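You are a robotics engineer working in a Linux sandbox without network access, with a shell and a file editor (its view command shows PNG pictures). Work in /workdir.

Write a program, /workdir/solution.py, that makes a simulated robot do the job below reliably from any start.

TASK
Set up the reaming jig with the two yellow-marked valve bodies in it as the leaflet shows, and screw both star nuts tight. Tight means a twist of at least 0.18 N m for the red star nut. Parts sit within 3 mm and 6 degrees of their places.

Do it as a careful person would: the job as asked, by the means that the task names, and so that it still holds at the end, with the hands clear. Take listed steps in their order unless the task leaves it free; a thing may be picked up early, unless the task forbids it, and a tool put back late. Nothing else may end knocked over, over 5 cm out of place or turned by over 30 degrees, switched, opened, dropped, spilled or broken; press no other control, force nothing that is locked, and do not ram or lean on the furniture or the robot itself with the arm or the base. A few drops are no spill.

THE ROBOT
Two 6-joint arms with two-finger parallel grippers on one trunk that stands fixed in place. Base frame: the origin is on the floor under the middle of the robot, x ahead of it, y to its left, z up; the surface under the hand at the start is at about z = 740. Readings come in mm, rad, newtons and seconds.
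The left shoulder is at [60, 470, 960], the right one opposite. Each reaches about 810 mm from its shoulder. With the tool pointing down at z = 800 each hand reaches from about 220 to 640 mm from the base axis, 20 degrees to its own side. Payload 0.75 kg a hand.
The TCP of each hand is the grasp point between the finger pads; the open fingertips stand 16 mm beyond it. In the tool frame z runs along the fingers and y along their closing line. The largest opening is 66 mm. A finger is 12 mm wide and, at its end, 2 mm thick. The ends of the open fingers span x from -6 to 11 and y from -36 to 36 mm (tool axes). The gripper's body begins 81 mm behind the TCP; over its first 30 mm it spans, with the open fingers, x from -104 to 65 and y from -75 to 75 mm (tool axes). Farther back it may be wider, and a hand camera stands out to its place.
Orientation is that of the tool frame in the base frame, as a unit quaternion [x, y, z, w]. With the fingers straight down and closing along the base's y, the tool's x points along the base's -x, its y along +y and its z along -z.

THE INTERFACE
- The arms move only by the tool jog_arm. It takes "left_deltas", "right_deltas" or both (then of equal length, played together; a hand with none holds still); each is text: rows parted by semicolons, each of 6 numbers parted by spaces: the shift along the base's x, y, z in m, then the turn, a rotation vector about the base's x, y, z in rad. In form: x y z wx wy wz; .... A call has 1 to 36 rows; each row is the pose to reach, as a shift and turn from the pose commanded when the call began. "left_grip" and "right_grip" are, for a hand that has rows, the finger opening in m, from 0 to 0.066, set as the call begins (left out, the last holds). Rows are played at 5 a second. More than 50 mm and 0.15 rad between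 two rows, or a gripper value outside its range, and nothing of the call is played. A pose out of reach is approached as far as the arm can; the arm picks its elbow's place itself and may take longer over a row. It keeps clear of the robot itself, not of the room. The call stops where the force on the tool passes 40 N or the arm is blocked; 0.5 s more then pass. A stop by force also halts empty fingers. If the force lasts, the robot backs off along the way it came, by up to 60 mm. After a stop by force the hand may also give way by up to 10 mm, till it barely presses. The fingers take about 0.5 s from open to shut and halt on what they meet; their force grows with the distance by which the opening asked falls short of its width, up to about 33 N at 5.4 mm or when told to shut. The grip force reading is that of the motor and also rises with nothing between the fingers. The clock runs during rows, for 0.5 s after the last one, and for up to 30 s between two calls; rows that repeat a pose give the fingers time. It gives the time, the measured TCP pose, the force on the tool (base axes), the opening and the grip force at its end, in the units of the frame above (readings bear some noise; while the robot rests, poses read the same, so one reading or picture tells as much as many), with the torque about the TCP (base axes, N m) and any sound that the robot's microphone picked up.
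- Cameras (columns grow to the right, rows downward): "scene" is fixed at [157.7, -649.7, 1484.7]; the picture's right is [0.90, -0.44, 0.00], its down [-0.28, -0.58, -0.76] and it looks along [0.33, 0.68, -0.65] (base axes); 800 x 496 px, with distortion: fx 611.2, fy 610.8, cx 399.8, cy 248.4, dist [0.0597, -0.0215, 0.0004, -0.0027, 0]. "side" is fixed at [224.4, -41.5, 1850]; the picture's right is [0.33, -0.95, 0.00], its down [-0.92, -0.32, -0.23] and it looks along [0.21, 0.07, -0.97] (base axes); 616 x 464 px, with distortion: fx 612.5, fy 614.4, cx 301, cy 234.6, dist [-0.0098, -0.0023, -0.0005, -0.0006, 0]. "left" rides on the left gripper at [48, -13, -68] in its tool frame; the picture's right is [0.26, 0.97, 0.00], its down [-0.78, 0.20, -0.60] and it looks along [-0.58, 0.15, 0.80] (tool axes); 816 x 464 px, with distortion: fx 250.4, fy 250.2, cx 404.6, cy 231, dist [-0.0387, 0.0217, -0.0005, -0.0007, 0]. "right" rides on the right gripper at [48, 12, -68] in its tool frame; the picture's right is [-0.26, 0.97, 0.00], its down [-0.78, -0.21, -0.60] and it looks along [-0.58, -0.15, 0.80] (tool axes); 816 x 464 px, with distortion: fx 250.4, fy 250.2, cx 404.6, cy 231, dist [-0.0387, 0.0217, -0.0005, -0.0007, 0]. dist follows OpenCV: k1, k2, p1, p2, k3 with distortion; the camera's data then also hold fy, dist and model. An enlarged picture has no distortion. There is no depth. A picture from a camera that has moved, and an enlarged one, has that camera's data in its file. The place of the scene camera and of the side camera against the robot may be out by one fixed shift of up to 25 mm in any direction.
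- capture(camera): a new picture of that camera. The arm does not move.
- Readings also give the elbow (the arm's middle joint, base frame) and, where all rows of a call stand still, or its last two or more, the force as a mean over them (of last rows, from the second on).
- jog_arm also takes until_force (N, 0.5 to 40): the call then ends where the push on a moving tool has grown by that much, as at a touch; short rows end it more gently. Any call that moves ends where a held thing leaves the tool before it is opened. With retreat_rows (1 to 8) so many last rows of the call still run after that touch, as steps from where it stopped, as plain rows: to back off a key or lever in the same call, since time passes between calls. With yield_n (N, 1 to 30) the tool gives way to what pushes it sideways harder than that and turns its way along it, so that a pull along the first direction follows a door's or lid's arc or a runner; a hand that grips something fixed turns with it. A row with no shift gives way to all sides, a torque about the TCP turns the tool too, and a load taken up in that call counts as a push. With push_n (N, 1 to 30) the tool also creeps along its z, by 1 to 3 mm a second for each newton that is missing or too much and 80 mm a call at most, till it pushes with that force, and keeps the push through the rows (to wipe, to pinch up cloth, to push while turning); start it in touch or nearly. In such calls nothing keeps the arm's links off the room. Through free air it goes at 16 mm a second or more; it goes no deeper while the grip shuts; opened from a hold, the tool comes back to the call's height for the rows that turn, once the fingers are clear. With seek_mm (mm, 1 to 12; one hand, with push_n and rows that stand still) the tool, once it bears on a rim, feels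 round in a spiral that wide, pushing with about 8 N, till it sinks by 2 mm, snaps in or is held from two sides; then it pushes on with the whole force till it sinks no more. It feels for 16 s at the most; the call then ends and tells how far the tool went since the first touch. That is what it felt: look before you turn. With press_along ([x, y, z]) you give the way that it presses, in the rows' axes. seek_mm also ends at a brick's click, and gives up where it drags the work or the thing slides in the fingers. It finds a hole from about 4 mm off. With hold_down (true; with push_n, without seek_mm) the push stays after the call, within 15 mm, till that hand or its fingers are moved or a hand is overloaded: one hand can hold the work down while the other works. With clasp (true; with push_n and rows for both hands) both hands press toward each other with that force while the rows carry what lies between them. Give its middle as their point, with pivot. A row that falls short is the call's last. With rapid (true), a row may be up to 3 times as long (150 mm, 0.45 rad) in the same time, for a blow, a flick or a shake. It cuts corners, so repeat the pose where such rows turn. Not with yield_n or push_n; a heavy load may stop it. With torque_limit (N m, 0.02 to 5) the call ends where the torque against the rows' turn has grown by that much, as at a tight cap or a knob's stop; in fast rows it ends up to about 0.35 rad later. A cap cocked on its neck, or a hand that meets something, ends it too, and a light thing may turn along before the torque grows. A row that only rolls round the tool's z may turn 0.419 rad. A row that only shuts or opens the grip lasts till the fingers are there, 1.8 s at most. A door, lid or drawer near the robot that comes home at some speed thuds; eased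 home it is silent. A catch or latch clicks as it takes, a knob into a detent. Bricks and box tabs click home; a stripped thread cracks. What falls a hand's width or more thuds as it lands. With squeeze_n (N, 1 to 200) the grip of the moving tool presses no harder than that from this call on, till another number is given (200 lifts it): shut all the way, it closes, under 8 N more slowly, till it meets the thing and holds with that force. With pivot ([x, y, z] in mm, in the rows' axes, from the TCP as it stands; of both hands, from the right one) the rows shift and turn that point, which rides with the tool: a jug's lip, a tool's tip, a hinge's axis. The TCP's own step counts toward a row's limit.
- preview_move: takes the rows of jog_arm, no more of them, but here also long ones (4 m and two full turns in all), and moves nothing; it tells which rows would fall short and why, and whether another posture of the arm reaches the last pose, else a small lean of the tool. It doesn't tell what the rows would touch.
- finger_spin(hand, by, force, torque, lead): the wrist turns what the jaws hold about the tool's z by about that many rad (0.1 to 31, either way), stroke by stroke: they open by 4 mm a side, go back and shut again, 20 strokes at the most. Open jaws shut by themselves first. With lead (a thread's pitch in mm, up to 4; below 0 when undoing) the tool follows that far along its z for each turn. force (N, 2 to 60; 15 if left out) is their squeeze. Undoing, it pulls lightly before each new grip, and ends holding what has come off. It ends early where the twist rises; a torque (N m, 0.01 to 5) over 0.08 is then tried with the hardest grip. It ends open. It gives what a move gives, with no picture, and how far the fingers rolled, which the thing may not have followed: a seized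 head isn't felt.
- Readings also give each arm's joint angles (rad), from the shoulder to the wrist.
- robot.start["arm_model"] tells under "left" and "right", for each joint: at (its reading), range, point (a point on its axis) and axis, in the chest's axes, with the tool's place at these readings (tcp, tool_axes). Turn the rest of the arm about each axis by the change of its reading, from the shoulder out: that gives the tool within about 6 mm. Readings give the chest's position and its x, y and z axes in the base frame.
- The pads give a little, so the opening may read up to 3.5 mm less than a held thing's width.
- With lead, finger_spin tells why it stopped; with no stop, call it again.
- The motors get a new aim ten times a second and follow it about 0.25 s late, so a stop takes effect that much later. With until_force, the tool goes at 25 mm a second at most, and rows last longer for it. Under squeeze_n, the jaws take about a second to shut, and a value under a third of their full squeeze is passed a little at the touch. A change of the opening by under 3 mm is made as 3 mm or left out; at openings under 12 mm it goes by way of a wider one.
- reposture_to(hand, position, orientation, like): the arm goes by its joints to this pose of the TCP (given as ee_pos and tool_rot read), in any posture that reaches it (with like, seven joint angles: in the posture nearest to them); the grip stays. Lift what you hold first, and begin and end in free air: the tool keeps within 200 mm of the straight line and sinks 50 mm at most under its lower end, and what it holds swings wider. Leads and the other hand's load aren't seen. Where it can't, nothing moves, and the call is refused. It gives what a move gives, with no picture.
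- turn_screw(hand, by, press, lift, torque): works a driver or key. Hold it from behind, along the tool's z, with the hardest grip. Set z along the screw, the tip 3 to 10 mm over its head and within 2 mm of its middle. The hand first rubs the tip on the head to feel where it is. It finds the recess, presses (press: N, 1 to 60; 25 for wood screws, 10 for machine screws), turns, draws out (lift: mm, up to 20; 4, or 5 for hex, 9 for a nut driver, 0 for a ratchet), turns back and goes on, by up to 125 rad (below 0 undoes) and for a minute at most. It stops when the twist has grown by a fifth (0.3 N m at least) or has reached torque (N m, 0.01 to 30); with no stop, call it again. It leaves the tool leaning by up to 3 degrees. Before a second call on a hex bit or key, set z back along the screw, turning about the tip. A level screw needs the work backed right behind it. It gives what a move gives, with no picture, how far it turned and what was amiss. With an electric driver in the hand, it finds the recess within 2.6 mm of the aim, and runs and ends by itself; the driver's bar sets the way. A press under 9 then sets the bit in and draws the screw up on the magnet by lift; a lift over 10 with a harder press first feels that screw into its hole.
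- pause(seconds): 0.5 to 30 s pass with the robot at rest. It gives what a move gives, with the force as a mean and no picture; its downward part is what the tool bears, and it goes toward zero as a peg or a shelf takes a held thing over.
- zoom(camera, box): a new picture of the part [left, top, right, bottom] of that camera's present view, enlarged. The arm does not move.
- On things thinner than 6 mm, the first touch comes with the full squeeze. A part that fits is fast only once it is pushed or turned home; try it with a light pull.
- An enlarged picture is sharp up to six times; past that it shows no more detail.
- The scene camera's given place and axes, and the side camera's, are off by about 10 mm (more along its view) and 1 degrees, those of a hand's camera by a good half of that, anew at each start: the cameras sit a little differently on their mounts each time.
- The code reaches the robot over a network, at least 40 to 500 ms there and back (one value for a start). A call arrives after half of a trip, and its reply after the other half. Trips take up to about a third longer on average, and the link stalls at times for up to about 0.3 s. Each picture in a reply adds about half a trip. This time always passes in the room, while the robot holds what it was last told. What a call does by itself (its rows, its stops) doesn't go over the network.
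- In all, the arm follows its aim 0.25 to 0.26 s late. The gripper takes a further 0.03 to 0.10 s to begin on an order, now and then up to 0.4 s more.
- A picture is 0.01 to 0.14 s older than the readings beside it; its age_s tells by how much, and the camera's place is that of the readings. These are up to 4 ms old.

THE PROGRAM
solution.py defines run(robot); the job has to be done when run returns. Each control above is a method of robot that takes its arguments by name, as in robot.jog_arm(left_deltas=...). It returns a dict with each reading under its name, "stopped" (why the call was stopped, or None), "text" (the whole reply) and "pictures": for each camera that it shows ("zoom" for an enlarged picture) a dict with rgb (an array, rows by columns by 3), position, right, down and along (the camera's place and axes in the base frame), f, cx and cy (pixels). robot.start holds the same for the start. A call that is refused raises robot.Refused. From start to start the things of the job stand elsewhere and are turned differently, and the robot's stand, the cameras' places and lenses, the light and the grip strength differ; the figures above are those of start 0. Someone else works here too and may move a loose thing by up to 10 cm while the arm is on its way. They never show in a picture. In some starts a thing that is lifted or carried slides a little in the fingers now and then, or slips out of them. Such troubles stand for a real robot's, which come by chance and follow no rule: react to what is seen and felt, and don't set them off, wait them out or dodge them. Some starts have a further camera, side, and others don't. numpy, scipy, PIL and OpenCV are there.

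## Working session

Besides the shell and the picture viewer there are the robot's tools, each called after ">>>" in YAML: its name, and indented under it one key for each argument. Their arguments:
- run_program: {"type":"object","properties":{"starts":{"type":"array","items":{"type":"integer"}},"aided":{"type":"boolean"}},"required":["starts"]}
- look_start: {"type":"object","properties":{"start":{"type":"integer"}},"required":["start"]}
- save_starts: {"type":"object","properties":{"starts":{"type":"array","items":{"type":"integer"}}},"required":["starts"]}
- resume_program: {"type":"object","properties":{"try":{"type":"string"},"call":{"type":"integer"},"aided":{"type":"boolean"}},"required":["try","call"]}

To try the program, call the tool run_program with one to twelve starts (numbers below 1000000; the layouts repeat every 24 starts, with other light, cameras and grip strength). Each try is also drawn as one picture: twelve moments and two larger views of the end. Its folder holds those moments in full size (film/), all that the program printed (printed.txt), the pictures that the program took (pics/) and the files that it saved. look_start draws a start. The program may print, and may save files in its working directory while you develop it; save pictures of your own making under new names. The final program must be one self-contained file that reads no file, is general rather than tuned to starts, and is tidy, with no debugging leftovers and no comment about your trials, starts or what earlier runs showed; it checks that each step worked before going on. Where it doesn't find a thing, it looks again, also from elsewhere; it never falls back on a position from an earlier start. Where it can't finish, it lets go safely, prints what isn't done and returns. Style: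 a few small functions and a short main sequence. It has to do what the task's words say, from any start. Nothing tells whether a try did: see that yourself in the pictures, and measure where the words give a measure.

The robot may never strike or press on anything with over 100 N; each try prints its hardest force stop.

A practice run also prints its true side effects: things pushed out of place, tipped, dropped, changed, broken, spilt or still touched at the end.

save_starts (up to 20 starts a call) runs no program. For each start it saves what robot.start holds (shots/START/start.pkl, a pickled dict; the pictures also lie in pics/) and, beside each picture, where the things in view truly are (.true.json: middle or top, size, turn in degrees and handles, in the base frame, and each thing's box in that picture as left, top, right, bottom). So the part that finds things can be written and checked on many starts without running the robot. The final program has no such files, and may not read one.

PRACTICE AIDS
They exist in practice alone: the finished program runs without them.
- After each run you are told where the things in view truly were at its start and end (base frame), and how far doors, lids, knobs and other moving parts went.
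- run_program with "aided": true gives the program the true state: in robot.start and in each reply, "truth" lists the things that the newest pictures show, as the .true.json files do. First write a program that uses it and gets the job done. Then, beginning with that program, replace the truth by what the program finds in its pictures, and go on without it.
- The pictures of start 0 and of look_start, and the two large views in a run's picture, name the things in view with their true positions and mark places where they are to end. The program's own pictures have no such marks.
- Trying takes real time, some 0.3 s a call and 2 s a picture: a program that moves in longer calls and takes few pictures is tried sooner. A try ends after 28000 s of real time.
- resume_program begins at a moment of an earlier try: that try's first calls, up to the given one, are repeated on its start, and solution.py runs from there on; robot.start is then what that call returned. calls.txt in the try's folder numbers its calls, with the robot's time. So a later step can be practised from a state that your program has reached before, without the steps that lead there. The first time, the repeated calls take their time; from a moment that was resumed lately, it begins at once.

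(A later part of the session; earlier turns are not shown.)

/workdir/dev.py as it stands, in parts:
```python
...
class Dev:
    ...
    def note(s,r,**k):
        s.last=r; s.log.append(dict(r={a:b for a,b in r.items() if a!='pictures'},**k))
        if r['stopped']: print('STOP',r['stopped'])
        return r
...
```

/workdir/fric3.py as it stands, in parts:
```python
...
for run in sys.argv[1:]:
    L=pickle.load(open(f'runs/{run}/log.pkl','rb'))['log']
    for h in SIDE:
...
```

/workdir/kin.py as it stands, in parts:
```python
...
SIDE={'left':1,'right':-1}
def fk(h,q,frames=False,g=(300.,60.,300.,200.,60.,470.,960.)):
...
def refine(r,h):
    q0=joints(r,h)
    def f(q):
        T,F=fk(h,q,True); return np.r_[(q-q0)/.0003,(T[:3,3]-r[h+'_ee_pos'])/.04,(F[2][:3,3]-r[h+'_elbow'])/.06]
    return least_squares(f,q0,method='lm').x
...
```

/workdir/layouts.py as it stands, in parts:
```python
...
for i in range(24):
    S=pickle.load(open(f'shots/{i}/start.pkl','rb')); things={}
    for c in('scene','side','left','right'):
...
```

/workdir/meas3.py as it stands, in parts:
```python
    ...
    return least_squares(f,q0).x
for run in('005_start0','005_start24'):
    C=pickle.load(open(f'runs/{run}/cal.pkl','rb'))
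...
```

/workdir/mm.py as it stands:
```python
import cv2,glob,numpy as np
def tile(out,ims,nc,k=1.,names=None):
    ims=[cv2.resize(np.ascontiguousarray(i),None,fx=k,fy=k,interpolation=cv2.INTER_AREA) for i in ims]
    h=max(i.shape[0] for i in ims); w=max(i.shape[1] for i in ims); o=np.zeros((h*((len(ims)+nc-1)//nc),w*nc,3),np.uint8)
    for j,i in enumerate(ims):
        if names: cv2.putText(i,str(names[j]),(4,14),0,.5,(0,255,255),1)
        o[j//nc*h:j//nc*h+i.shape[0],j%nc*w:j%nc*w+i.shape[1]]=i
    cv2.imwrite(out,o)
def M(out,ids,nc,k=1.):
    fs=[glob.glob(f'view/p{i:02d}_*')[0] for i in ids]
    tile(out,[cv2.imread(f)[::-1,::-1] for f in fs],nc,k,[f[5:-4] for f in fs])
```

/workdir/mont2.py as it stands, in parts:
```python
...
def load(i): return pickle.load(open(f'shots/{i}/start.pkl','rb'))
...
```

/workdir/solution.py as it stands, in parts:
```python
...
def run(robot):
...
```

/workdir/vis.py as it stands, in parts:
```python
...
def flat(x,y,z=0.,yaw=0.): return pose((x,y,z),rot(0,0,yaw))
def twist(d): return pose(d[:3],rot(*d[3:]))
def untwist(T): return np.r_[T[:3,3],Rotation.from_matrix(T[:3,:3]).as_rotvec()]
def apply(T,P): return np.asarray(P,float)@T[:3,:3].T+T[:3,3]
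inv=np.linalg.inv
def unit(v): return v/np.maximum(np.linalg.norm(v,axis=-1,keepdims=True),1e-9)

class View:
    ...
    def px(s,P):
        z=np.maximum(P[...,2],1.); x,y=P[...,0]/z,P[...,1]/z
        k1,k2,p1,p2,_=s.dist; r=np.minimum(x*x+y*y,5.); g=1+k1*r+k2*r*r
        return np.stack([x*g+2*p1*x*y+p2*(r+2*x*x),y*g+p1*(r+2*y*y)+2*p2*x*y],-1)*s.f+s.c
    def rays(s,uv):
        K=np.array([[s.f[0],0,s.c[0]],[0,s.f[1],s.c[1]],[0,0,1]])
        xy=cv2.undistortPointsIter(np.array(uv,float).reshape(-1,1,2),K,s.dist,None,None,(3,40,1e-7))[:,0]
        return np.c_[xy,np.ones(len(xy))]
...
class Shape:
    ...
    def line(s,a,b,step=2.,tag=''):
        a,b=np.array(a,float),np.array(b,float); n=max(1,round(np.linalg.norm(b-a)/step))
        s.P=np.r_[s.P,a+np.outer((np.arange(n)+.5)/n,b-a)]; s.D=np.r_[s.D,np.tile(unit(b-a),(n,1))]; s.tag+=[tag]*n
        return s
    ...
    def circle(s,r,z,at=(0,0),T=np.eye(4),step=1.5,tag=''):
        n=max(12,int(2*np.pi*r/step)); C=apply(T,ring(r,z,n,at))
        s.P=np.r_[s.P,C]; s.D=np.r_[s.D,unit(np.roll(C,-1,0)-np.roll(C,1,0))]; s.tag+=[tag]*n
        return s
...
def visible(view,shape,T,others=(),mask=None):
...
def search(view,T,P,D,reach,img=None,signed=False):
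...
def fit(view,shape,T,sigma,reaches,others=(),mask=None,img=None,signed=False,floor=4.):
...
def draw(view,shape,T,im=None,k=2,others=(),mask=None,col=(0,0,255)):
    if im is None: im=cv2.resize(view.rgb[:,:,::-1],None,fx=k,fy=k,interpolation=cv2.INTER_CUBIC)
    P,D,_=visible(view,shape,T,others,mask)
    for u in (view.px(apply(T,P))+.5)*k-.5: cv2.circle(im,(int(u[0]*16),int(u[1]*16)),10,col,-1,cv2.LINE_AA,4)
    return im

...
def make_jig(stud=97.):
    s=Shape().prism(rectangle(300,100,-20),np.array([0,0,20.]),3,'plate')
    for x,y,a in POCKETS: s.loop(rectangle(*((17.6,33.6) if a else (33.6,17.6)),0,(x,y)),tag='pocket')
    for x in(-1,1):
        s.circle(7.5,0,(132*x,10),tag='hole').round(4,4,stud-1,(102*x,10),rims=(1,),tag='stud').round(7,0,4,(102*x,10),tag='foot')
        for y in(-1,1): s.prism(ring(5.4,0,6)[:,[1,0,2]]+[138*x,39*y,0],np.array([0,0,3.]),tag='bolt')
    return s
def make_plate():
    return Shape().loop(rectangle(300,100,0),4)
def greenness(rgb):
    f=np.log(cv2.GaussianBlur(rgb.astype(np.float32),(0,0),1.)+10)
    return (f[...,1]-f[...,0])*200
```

View /workdir/view/a.png

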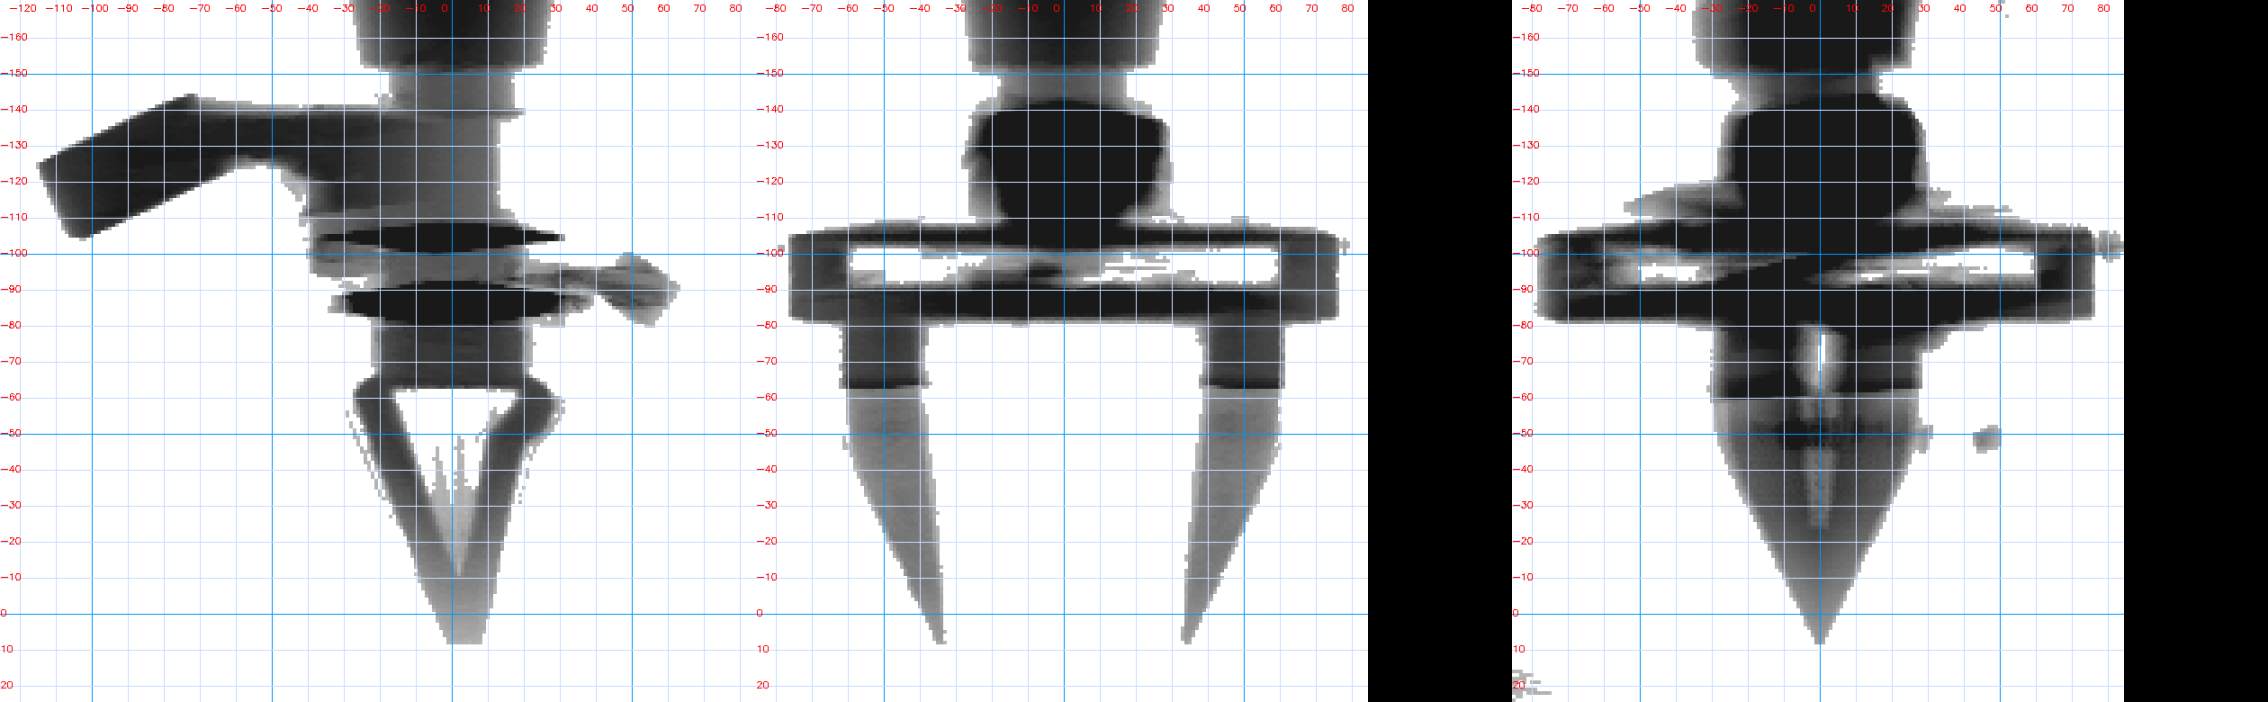

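View /workdir/view/b.png

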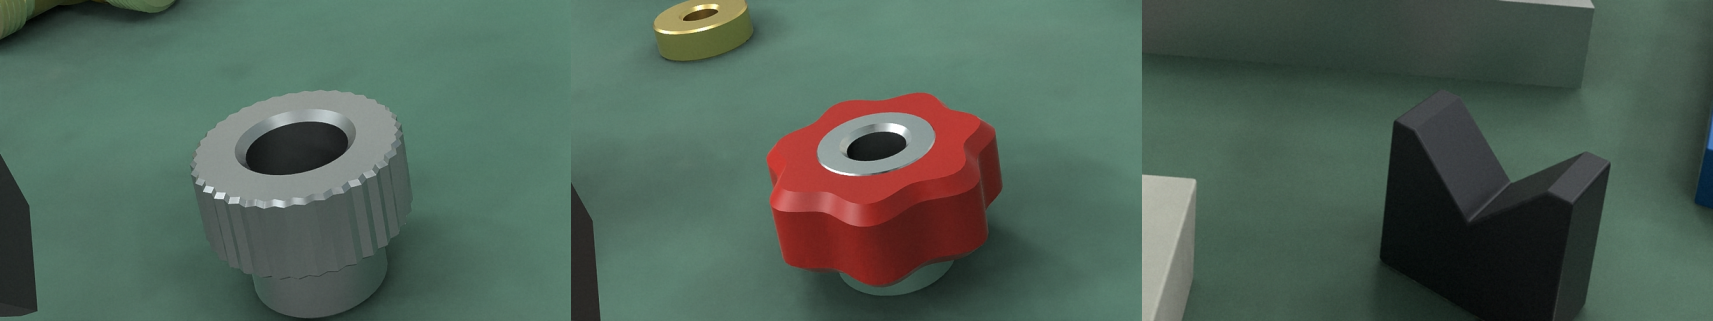

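```bash
cd /workdir && cat > fing0.py <<'EOF'
import pickle
from kin import *
from mm import *
np.set_printoptions(precision=2,suppress=True,linewidth=180)
L=pickle.load(open('runs/005_start0/log.pkl','rb'))
G=[l for l in L['log'] if l['kind']=='pic' and l['tag']=='grip']
ims=[]
for l in G:
    h=l['cam']; v=View(l['pic']); M=inv(fk(h,refine(l['r'],h)))@v.told; g=l['r'][h+'_finger_gap']
    print(h,l['box'],g,M[:3,3])
    if h=='left' and l['box'] is None:
        im=cv2.resize((np.sqrt(v.rgb/255.)*255).astype(np.uint8)[130:330,260:560,::-1],None,fx=3,fy=3,interpolation=cv2.INTER_CUBIC)
        for s in(-1,1):
            for P in([-2,s*g/2,16],[9,s*g/2,16],[-6,s*g/2,0],[11,s*g/2,0]):
                u=(v.px(apply(inv(M),P))-[260,130]+.5)*3; cv2.circle(im,(int(u[0]),int(u[1])),3,(0,0,255) if P[2] else (255,0,0),-1)
        ims.append(im)
tile('view/a.png',ims,2,.8)
EOF
rm view/a.png; python fing0.py
```

```text
left None 40.0 [ 47.98 -12.25 -67.96]
left None 20.0 [ 47.88 -11.91 -68.06]
left None 0.0 [ 47.82 -11.91 -68.04]
left None 66.0 [ 47.75 -12.03 -68.11]
right None 40.0 [ 47.15  12.98 -67.49]
right None 20.0 [ 46.98  12.92 -67.63]
right None 0.0 [ 47.04  12.88 -67.67]
right None 66.0 [ 46.74  12.51 -67.65]
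```

View /workdir/view/a.png

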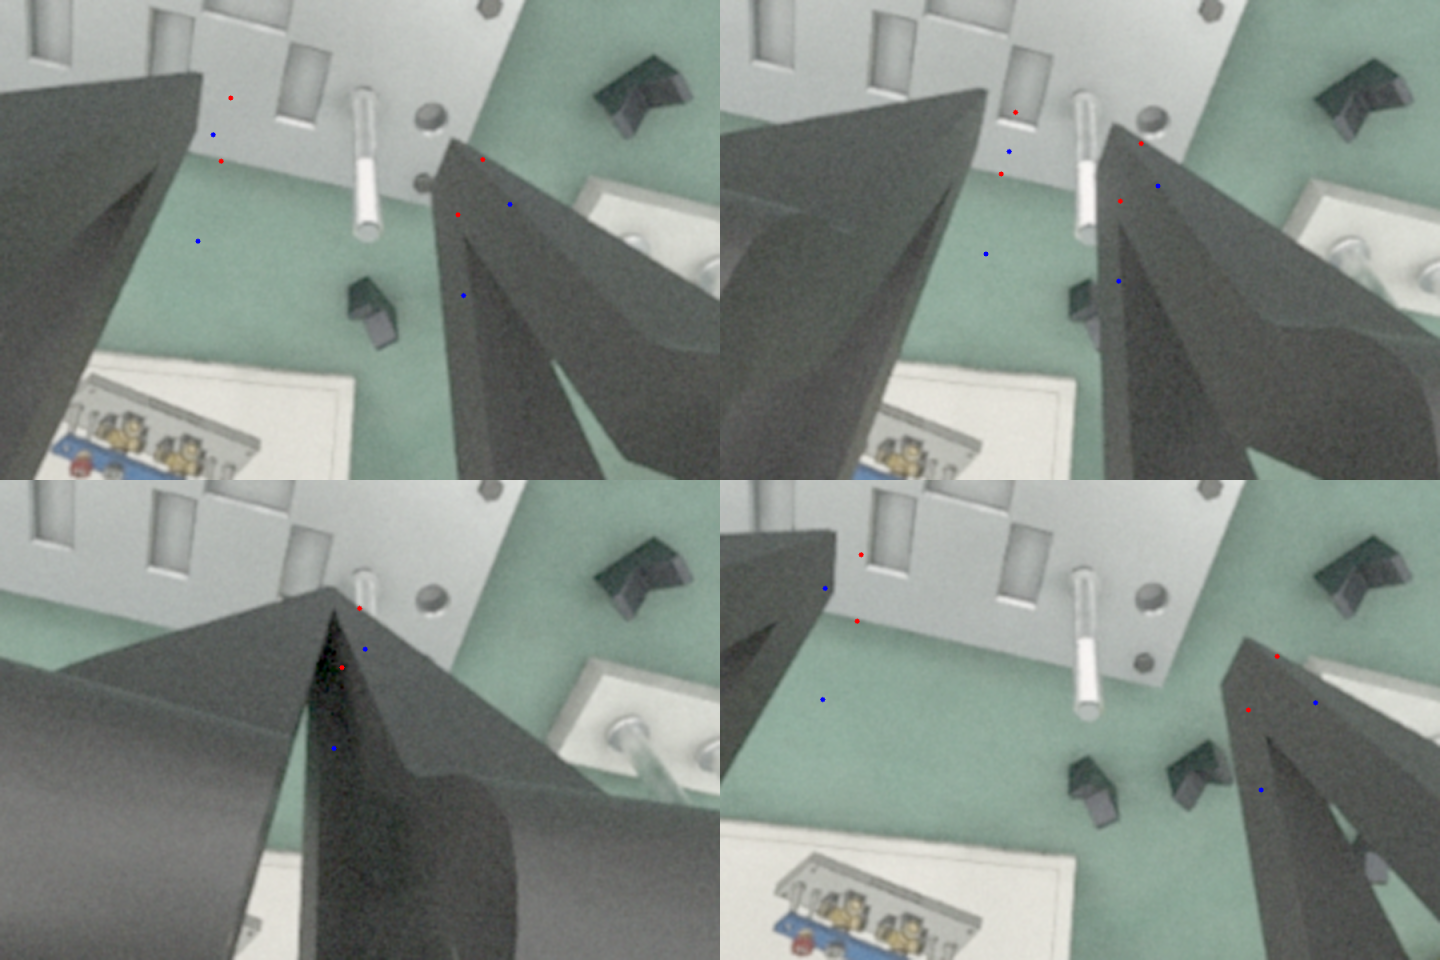

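```bash
cd /workdir && cat > fing1.py <<'EOF'
import pickle
from kin import *
from mm import *
from scipy.sparse import lil_matrix
np.set_printoptions(precision=2,suppress=True,linewidth=180)
sets={}
for run in('005_start0','005_start24'):
    L=pickle.load(open(f'runs/{run}/log.pkl','rb'))
    for l in L['log']:
        if l['kind']=='pic' and l['tag']=='grip':
            h=l['cam']; v=View(l['pic']); sets.setdefault((run,h),[]).append((v,l['r'][h+'_finger_gap'],inv(fk(h,refine(l['r'],h)))@v.told))
for i in range(1,24):
    S=pickle.load(open(f'shots/{i}/start.pkl','rb'))
    for h in SIDE:
        v=View(S['pictures'][h]); sets[(i,h)]=[(v,S[h+'_finger_gap'],inv(fk(h,refine(S,h)))@v.told)]
def lines(t,g):
    out=[]
    for s in(-1,1):
        f=lambda x,y,z:np.array([x,s*(g/2+y),z])
        out+=[(f(t[0],t[1],t[2]),f(t[3],t[4],-25)),(f(t[5],t[6],t[2]),f(t[7],t[8],-45)),(f(t[0],t[6],t[2]),f(t[5],t[6],t[2]))]
    return out
def shape(t,g):
    s=Shape()
    for k,(a,b) in enumerate(lines(t,g)):
        if g<10 and k%3: continue
        e=.15 if k%3==2 else .04
        s.line(a+e*(b-a),b-e*(b-a),.7,tag=str(k))
    return s
def dark(v): return np.minimum(v.img[...,1],np.sqrt(85.)*16)
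t=np.array([9.5,1.5,16,17,19,-1.5,0,-24,5.5]); mount={}
for it in range(3):
    obs=[]
    for k,P in sets.items():
        for v,g,M in P:
            sh=shape(t,g)
            if it==0:
                if g<60: continue
                c=[fit(v,sh,inv(M)@flat(a,b),[4,4,4,.012,.012,.012],[14,8,4],img=dark(v)) for a in(-4,0,4) for b in(-4,0,4)]
                mount[k]=max(c,key=lambda c:c[1])[0]
        for v,g,M in P:
            sh=shape(t,g); Pn,D,tag=visible(v,sh,mount[k]); J,off,e,dens,uv,n=search(v,mount[k],Pn,D,(6,4,3)[it],img=v.img[...,1]); j=e.argmax(1); i=np.arange(len(j)); ok=e[i,j]>8
            obs.append((k,g,v.rays(uv+n*off[i,j][:,None])[ok],tag[ok].astype(int)))
    K=list(sets); told={k:sets[k][-1][2] for k in K}
    def res(x):
        out=[]
        for k,g,R,tag in obs:
            i=K.index(k); T=inv(told[k]@twist(x[9+6*i:15+6*i])); N=np.array([unit(np.cross(apply(T,a),apply(T,b))) for a,b in lines(x[:9],g)]); N/=np.linalg.norm(N[:,:2],axis=1)[:,None]
            out.append((N[tag]*R).sum(1)*250/.5)
        return np.r_[np.concatenate(out),(x[9:].reshape(-1,6)/[4,4,4,.012,.012,.012]).ravel()]
    n=len(res(np.r_[t,np.zeros(6*len(K))])); Sp=lil_matrix((n,9+6*len(K)),dtype=int); a=0
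    for k,g,R,tag in obs: i=K.index(k); Sp[a:a+len(R),:9]=1; Sp[a:a+len(R),9+6*i:15+6*i]=1; a+=len(R)
    for i in range(6*len(K)): Sp[a+i,9+i]=1
    x0=np.r_[t,np.ravel([untwist(inv(told[k])@inv(mount[k])) for k in K])]
    r=least_squares(res,x0,jac_sparsity=Sp,loss='soft_l1',x_scale='jac',max_nfev=40,tr_options=dict(atol=1e-10,btol=1e-10)); t=r.x[:9]
    for i,k in enumerate(K): mount[k]=inv(told[k]@twist(r.x[9+6*i:15+6*i]))
    print(t,np.median(np.abs(r.fun))*.5)
X=r.x[9:].reshape(-1,6)*[1,1,1,57.3,57.3,57.3]
print(X[:8]); print(X.mean(0),X.std(0),np.abs(X).max(0))
for h in SIDE:
    A=np.array([untwist(told[k]) for k in K if k[1]==h]); B=np.array([untwist(inv(mount[k])) for k in K if k[1]==h]); print(h,A.mean(0),A.std(0),B.mean(0),B.std(0))
pickle.dump(mount,open('mounts.pkl','wb'))
tile('view/a.png',[draw(v,shape(t,g),mount[k],k=1)[80:464,100:700] for k in K[:3] for v,g,M in sets[k][::3]],3)
EOF
rm view/a.png; time python fing1.py
```

```text
[  8.57   0.81  16.85  16.97  18.92  -1.51  -0.03 -24.02   6.18] 0.09738107243284846
[  8.48   0.83  16.82  16.93  18.89  -1.59  -0.03 -24.     6.17] 0.08750278995716537
[  8.49   0.82  16.82  16.94  18.88  -1.58  -0.03 -23.99   6.16] 0.08597417019500647
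[[ 3.5   3.89 -1.05  0.11  0.54 -0.46]
 [ 4.55  5.77  4.57  0.18  0.44  0.66]
 [ 1.68 -3.99 -2.58  0.14  0.15  0.3 ]
 [ 5.82 -1.78 -2.97 -0.67 -0.36 -0.62]
 [ 1.82  2.92  0.71 -0.18  0.45  0.12]
 [ 1.43 -5.95 11.92 -0.01  0.17 -0.02]
 [-3.48  1.9   1.42 -0.3   0.37  0.34]
 [ 5.08  4.82  6.26  0.02 -0.    0.89]]
[-0.   -0.07 -0.2  -0.02  0.06  0.07] [3.41 3.41 6.1  0.38 0.51 0.43] [ 8.42  9.68 13.53  1.04  1.39  0.9 ]
left [ 47.69 -12.5  -67.75  -0.54  -0.42   1.26] [0.51 0.49 0.53 0.   0.   0.  ] [ 48.5  -13.4  -68.44  -0.55  -0.42   1.26] [4.22 3.27 4.38 0.01 0.01 0.01]
right [ 47.55  12.75 -67.47  -0.45  -0.58   1.76] [0.61 0.57 0.15 0.   0.   0.  ] [ 46.74  13.22 -67.02  -0.45  -0.59   1.76] [4.75 3.83 5.68 0.01 0.01 0.01]
real	0m20.883s
user	0m24.852s
sys	0m0.639s
```

```bash
cd /workdir && cat > meas4.py <<'EOF'
import pickle,sys
from kin import *
from mm import *
np.set_printoptions(precision=2,suppress=True,linewidth=180)
LAY=pickle.load(open('layouts.pkl','rb'))
print({t['foot_top_z'][0] for l in LAY.values() for t in l['things']})
A=np.array([np.ravel(pickle.load(open(f'shots/{i}/start.pkl','rb'))['arm_model']['left']['point'][:2]) for i in range(0,24,3)]); print(A.mean(0),A.std(0))
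def fingers(g):
    s=Shape()
    for k in(-1,1):
        f=lambda x,y,z:np.array([x,k*(g/2+y),z])
        for a,b,e in((f(8.5,.8,16.8),f(16.9,18.9,-25),.04),(f(-1.6,0,16.8),f(-24,6.2,-45),.04),(f(8.5,0,16.8),f(-1.6,0,16.8),.15)): s.line(a+e*(b-a),b-e*(b-a),.7)
    return s
jig=make_jig(); plate=make_plate(); OUT={}
for run in('006_start0','006_start3','006_start9','006_start17','005_start0','005_start24'):
    L=pickle.load(open(f'runs/{run}/log.pkl','rb')); i=int(run.split('start')[1])%24; TJ=LAY[i]['jig']
    for h in SIDE:
        pics=[l for l in L['log'] if l['kind']=='pic' and l['tag']=='calib' and l['cam']==h]; Ms=[]
        for l in pics[:4]:
            v=View(l['pic']); M=inv(fk(h,refine(l['r'],h)))@v.told; sh=fingers(l['r'][h+'_finger_gap'])
            c=max([fit(v,sh,inv(M)@flat(a,b),[6,6,6,.012,.012,.012],[20,8,4,2],img=np.minimum(v.img[...,1],150)) for a in(-5,0,5) for b in(-5,0,5)],key=lambda c:c[1])
            Ms.append(untwist(inv(c[0])))
        M=twist(np.median(Ms,0)); out=[]
        for l in pics:
            v=View(l['pic']); q=refine(l['r'],h); T=inv(fk(h,q)@M)@TJ
            mask=cv2.dilate(cv2.morphologyEx((v.rgb.max(2)<60).astype(np.uint8),cv2.MORPH_OPEN,np.ones((9,9),np.uint8)),np.ones((7,7),np.uint8))>0
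            g=v.rgb.astype(np.float32); G=np.clip(90-greenness(v.rgb),0,90)*np.clip(g.mean(2)/90,0,1); best=None
            for dx,dy in((0,0),(12,0),(-12,0),(0,12),(0,-12),(12,12),(-12,12),(12,-12),(-12,-12)):
                T1,sc,H,_=fit(v,plate,T@flat(dx,dy),[20,20,10,.07,.07,.07],[40,20,10],mask=mask,img=G,floor=3)
                c=fit(v,jig,T1,[20,20,10,.07,.07,.07],[8,4,2],mask=mask)
                if best is None or c[1]>best[1]: best=c
                if best[1]>.7: break
            if best[3] is not None: out.append(dict(q=q,T=best[0],sc=best[1],H=best[2],n=len(best[3]['res'])))
        OUT[run,h]=dict(M=M,fits=out,TJ=TJ); print(run,h,np.std(Ms,0)*[1,1,1,57,57,57],np.array([o['sc'] for o in out]))
pickle.dump(OUT,open('cal_all.pkl','wb'))
EOF
time python meas4.py
```

```text
{744.0, 740.0}
[ 60.   470.   -48.02  60.   470.     0.  ] [0.   0.   0.04 0.   0.   0.  ]
006_start0 left [0.03 0.37 0.39 0.24 0.1  0.08] [0.83 0.81 0.79 0.9  0.88 0.91 0.91 0.76 0.86 0.88 0.82 0.7  0.79 0.74]
006_start0 right [0.25 0.3  1.45 0.11 0.18 0.2 ] [0.91 0.85 0.83 0.91 0.87 0.94 0.92 0.85 0.87 0.89 0.8  0.78 0.89 0.8 ]
006_start3 left [0.13 0.21 0.11 0.05 0.16 0.04] [0.87 0.85 0.83 0.95 0.91 0.92 0.93 0.82 0.88 0.89 0.84 0.77 0.87 0.83]
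006_start3 right [0.03 0.19 0.16 0.03 0.08 0.07] [0.79 0.74 0.79 0.93 0.89 0.93 0.93 0.82 0.82 0.8  0.76 0.65 0.75 0.71]
006_start9 left [0.13 0.23 0.27 0.07 0.12 0.07] [0.88 0.86 0.8  0.96 0.96 0.86 0.94 0.86 0.87 0.86 0.86 0.77 0.87 0.87]
006_start9 right [0.06 0.12 0.14 0.11 0.07 0.04] [0.86 0.86 0.84 0.94 0.9  0.97 0.95 0.79 0.84 0.86 0.86 0.75 0.85 0.84]
006_start17 left [0.03 0.12 0.06 0.03 0.05 0.08] [0.89 0.85 0.86 0.95 0.92 0.9  0.91 0.41 0.82 0.88 0.87 0.73 0.82 0.8 ]
006_start17 right [0.32 0.24 0.34 0.29 0.05 0.06] [0.76 0.79 0.74 0.85 0.8  0.85 0.89 0.71 0.7  0.71 0.72 0.72 0.7  0.7 ]
005_start0 left [0.06 0.15 0.1  0.03 0.11 0.03] [0.89 0.81 0.8  0.88 0.85 0.89 0.86 0.85 0.92 0.88 0.73 0.9  0.74]
005_start0 right [0.03 0.05 0.13 0.03 0.04 0.01] [0.78 0.8  0.84 0.77 0.85 0.88 0.79 0.9  0.84 0.86 0.87 0.87 0.82]
005_start24 left [0.03 0.11 0.09 0.06 0.05 0.03] [0.9  0.82 0.88 0.84 0.78 0.93 0.86 0.9  0.84 0.77 0.72 0.91 0.7 ]
005_start24 right [0.04 0.04 0.13 0.05 0.04 0.01] [0.8  0.75 0.75 0.76 0.89 0.88 0.78 0.78 0.89 0.9  0.8  0.92 0.78]
real	0m25.119s
user	0m24.764s
sys	0m0.428s
```

```bash
cd /workdir && cat > meas5.py <<'EOF'
import pickle,sys
from kin import *
np.set_printoptions(precision=2,suppress=True,linewidth=180)
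OUT=pickle.load(open('cal_all.pkl','rb'))
def grav(h,q):
    T,F=fk(h,q,True); W=F[3][:3,3]; m=[((F[1][:3,3]+F[2][:3,3])/2,.8,1),((F[2][:3,3]+W)/2,.75,2),(apply(T,[-12,0,-120]),.85,5)]
    ax=[F[0][:3,2],F[1][:3,1],F[2][:3,1],-SIDE[h]*F[3][:3,0],F[4][:3,1],-SIDE[h]*F[5][:3,0]]; pt=[F[0][:3,3],F[1][:3,3],F[2][:3,3],W,W,W]
    return np.array([sum(np.cross(p-pt[j],[0,0,-9.81*w])@ax[j] for p,w,k in m if k>=j)/1000 for j in range(6)])
for mode in(0,1,2):
  E=[];MM=[]
  for (run,h),D in OUT.items():
    F=[f for f in D['fits'] if f['sc']>.68]; G=[grav(h,f['q']) for f in F]
    def res(x,raw=False):
        TJ=D['TJ']@flat(x[12],x[13],0,x[14]); out=[]
        for f,g in zip(F,G):
            q=f['q']+x[:6]+(x[15:21]*g if mode>=2 else 0)
            Tt=fk(h,q); Tc=Tt@twist(x[6:12])@D['M']
            e=untwist(inv(f['T'])@inv(Tc)@TJ)
            A=inv(TJ)@Tt; Ad=np.block([[A[:3,:3],np.cross(A[:3,3],A[:3,:3].T).T],[np.zeros((3,3)),A[:3,:3]]])
            C=inv(f['H'])*2+Ad@np.diag(np.array([.5,.5,.5,.002,.002,.002])**2)@Ad.T
            u=inv(Ad)@e; R=Tt[:3,:3]
            out.append(np.r_[R@u[:3],R@u[3:]*57.3] if raw else np.linalg.solve(np.linalg.cholesky(C),e))
        if raw: return np.array(out)
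        return np.r_[np.ravel(out),x[:6]/.03,x[6:9]/(4 if mode else .1),x[9:12]/(.02 if mode else .001),x[12:14]/2,x[14]/.005,x[15:]/np.array([1,.003,.005,.02,.02,.02])]
    x=least_squares(res,np.zeros(21),loss='soft_l1').x; r=res(x,True); E.append(r); MM.append(x)
    if mode==2: print(run[4:],h,'dq',np.degrees(x[:6]),'mount',x[6:9],np.degrees(x[9:12]),'k',np.degrees(x[16:20]),'rms',1.48*np.median(np.abs(r),0))
  E=np.concatenate(E); MM=np.array(MM); print(mode,'rms',1.48*np.median(np.abs(E),0),'90%',np.percentile(np.abs(E),90,axis=0),'mount',MM[:,6:9].mean(0),MM[:,6:9].std(0),np.degrees(MM[:,9:12].mean(0)),np.degrees(MM[:,9:12].std(0)))
print(grav('left',OUT['006_start0','left']['fits'][3]['q']))
EOF
time python meas5.py
```

```text
0 rms [0.75 0.62 0.64 0.19 0.2  0.08] 90% [3.28 1.51 2.44 0.39 1.06 0.17] mount [ 0.01  0.01 -0.03] [0.02 0.02 0.02] [ 0.01 -0.15  0.  ] [0.25 0.07 0.  ]
1 rms [0.49 0.49 0.53 0.16 0.2  0.08] 90% [3.37 1.25 2.24 0.39 1.08 0.16] mount [ 0.29  0.09 -2.07] [0.15 0.1  0.8 ] [ 0.02 -0.21  0.05] [0.3  0.08 0.42]
start0 left dq [-0.7   0.02  0.    2.42  0.03 -1.44] mount [ 0.5   0.31 -3.19] [ 0.39 -0.12  0.54] k [ 0.01 -0.01 -0.31 -0.31] rms [0.32 0.53 0.37 0.12 0.1  0.07]
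start0 right dq [-0.11 -0.08 -0.36  0.46 -0.6   0.03] mount [ 0.33  0.06 -1.82] [-0.31 -0.25  0.01] k [-0.01  0.16 -0.06 -0.26] rms [0.32 0.34 0.53 0.09 0.12 0.09]
start3 left dq [-0.53  0.29 -0.19  1.61 -1.19 -1.21] mount [ 0.7   0.18 -4.58] [ 0.39 -0.1   0.48] k [-0.01  0.12 -0.61 -0.89] rms [0.39 0.27 0.55 0.1  0.17 0.08]
start3 right dq [-0.9  -0.91 -0.24  2.45 -0.02 -1.94] mount [ 0.54 -0.03 -5.19] [-0.34 -0.1  -0.66] k [ 0.12  0.17 -0.47 -1.37] rms [0.36 0.64 0.38 0.18 0.24 0.08]
start9 left dq [-0.18  0.57 -0.28  0.36  2.35 -0.4 ] mount [ 0.45  0.1  -3.19] [ 0.32 -0.25  0.18] k [-0.03 -0.07 -0.16 -0.37] rms [0.84 0.93 0.7  0.27 0.24 0.12]
start9 right dq [-0.33 -0.28 -0.03  0.58  0.71 -1.36] mount [ 0.27  0.08 -2.8 ] [-0.32 -0.17 -0.52] k [ 0.04 -0.02 -0.29 -0.35] rms [0.54 0.91 1.02 0.31 0.31 0.13]
start17 left dq [-2.83  0.17 -0.71  6.93  1.88  0.26] mount [ 0.37  0.1  -1.35] [ 0.43 -0.32 -0.12] k [-0.    0.06  0.13 -0.03] rms [0.28 0.43 0.24 0.12 0.17 0.08]
start17 right dq [ 1.01  0.79 -0.34 -3.43  1.11 -1.43] mount [ 0.49 -0.09 -2.88] [-0.33 -0.37 -0.54] k [-0.02 -0.14  0.18  0.13] rms [0.65 1.03 0.76 0.21 0.14 0.16]
start0 left dq [-0.71 -0.05 -0.26  2.31 -0.01 -1.32] mount [ 0.33  0.1  -1.28] [ 0.07 -0.16  0.51] k [-0.01  0.11  0.08 -0.1 ] rms [0.74 0.54 0.46 0.12 0.21 0.04]
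start0 right dq [-0.08 -0.81  0.41  0.42 -0.75  0.2 ] mount [-0.15 -0.04 -2.04] [-0.2  -0.12  0.09] k [0.05 0.07 0.02 0.37] rms [0.9  0.42 2.32 0.24 0.51 0.1 ]
start24 left dq [-0.7  -0.3   0.53  2.3   0.09 -1.47] mount [ 0.3   0.07 -0.64] [ 0.21 -0.27  0.55] k [ 0.   -0.11  0.1   0.03] rms [0.62 0.45 0.31 0.09 0.23 0.06]
start24 right dq [-0.07 -0.73  0.32  0.34 -0.74  0.1 ] mount [ 0.29  0.14 -1.22] [-0.11 -0.25  0.04] k [ 0.04  0.08 -0.1   0.31] rms [0.45 0.55 1.19 0.16 0.17 0.07]
2 rms [0.48 0.51 0.51 0.15 0.19 0.08] 90% [3.31 1.3  2.17 0.39 1.02 0.16] mount [ 0.37  0.08 -2.51] [0.2  0.1  1.33] [ 0.01 -0.21  0.05] [0.3  0.09 0.42]
[0.   8.   3.62 0.03 0.11 0.01]
real	1m4.006s
user	1m4.068s
sys	0m0.112s
```

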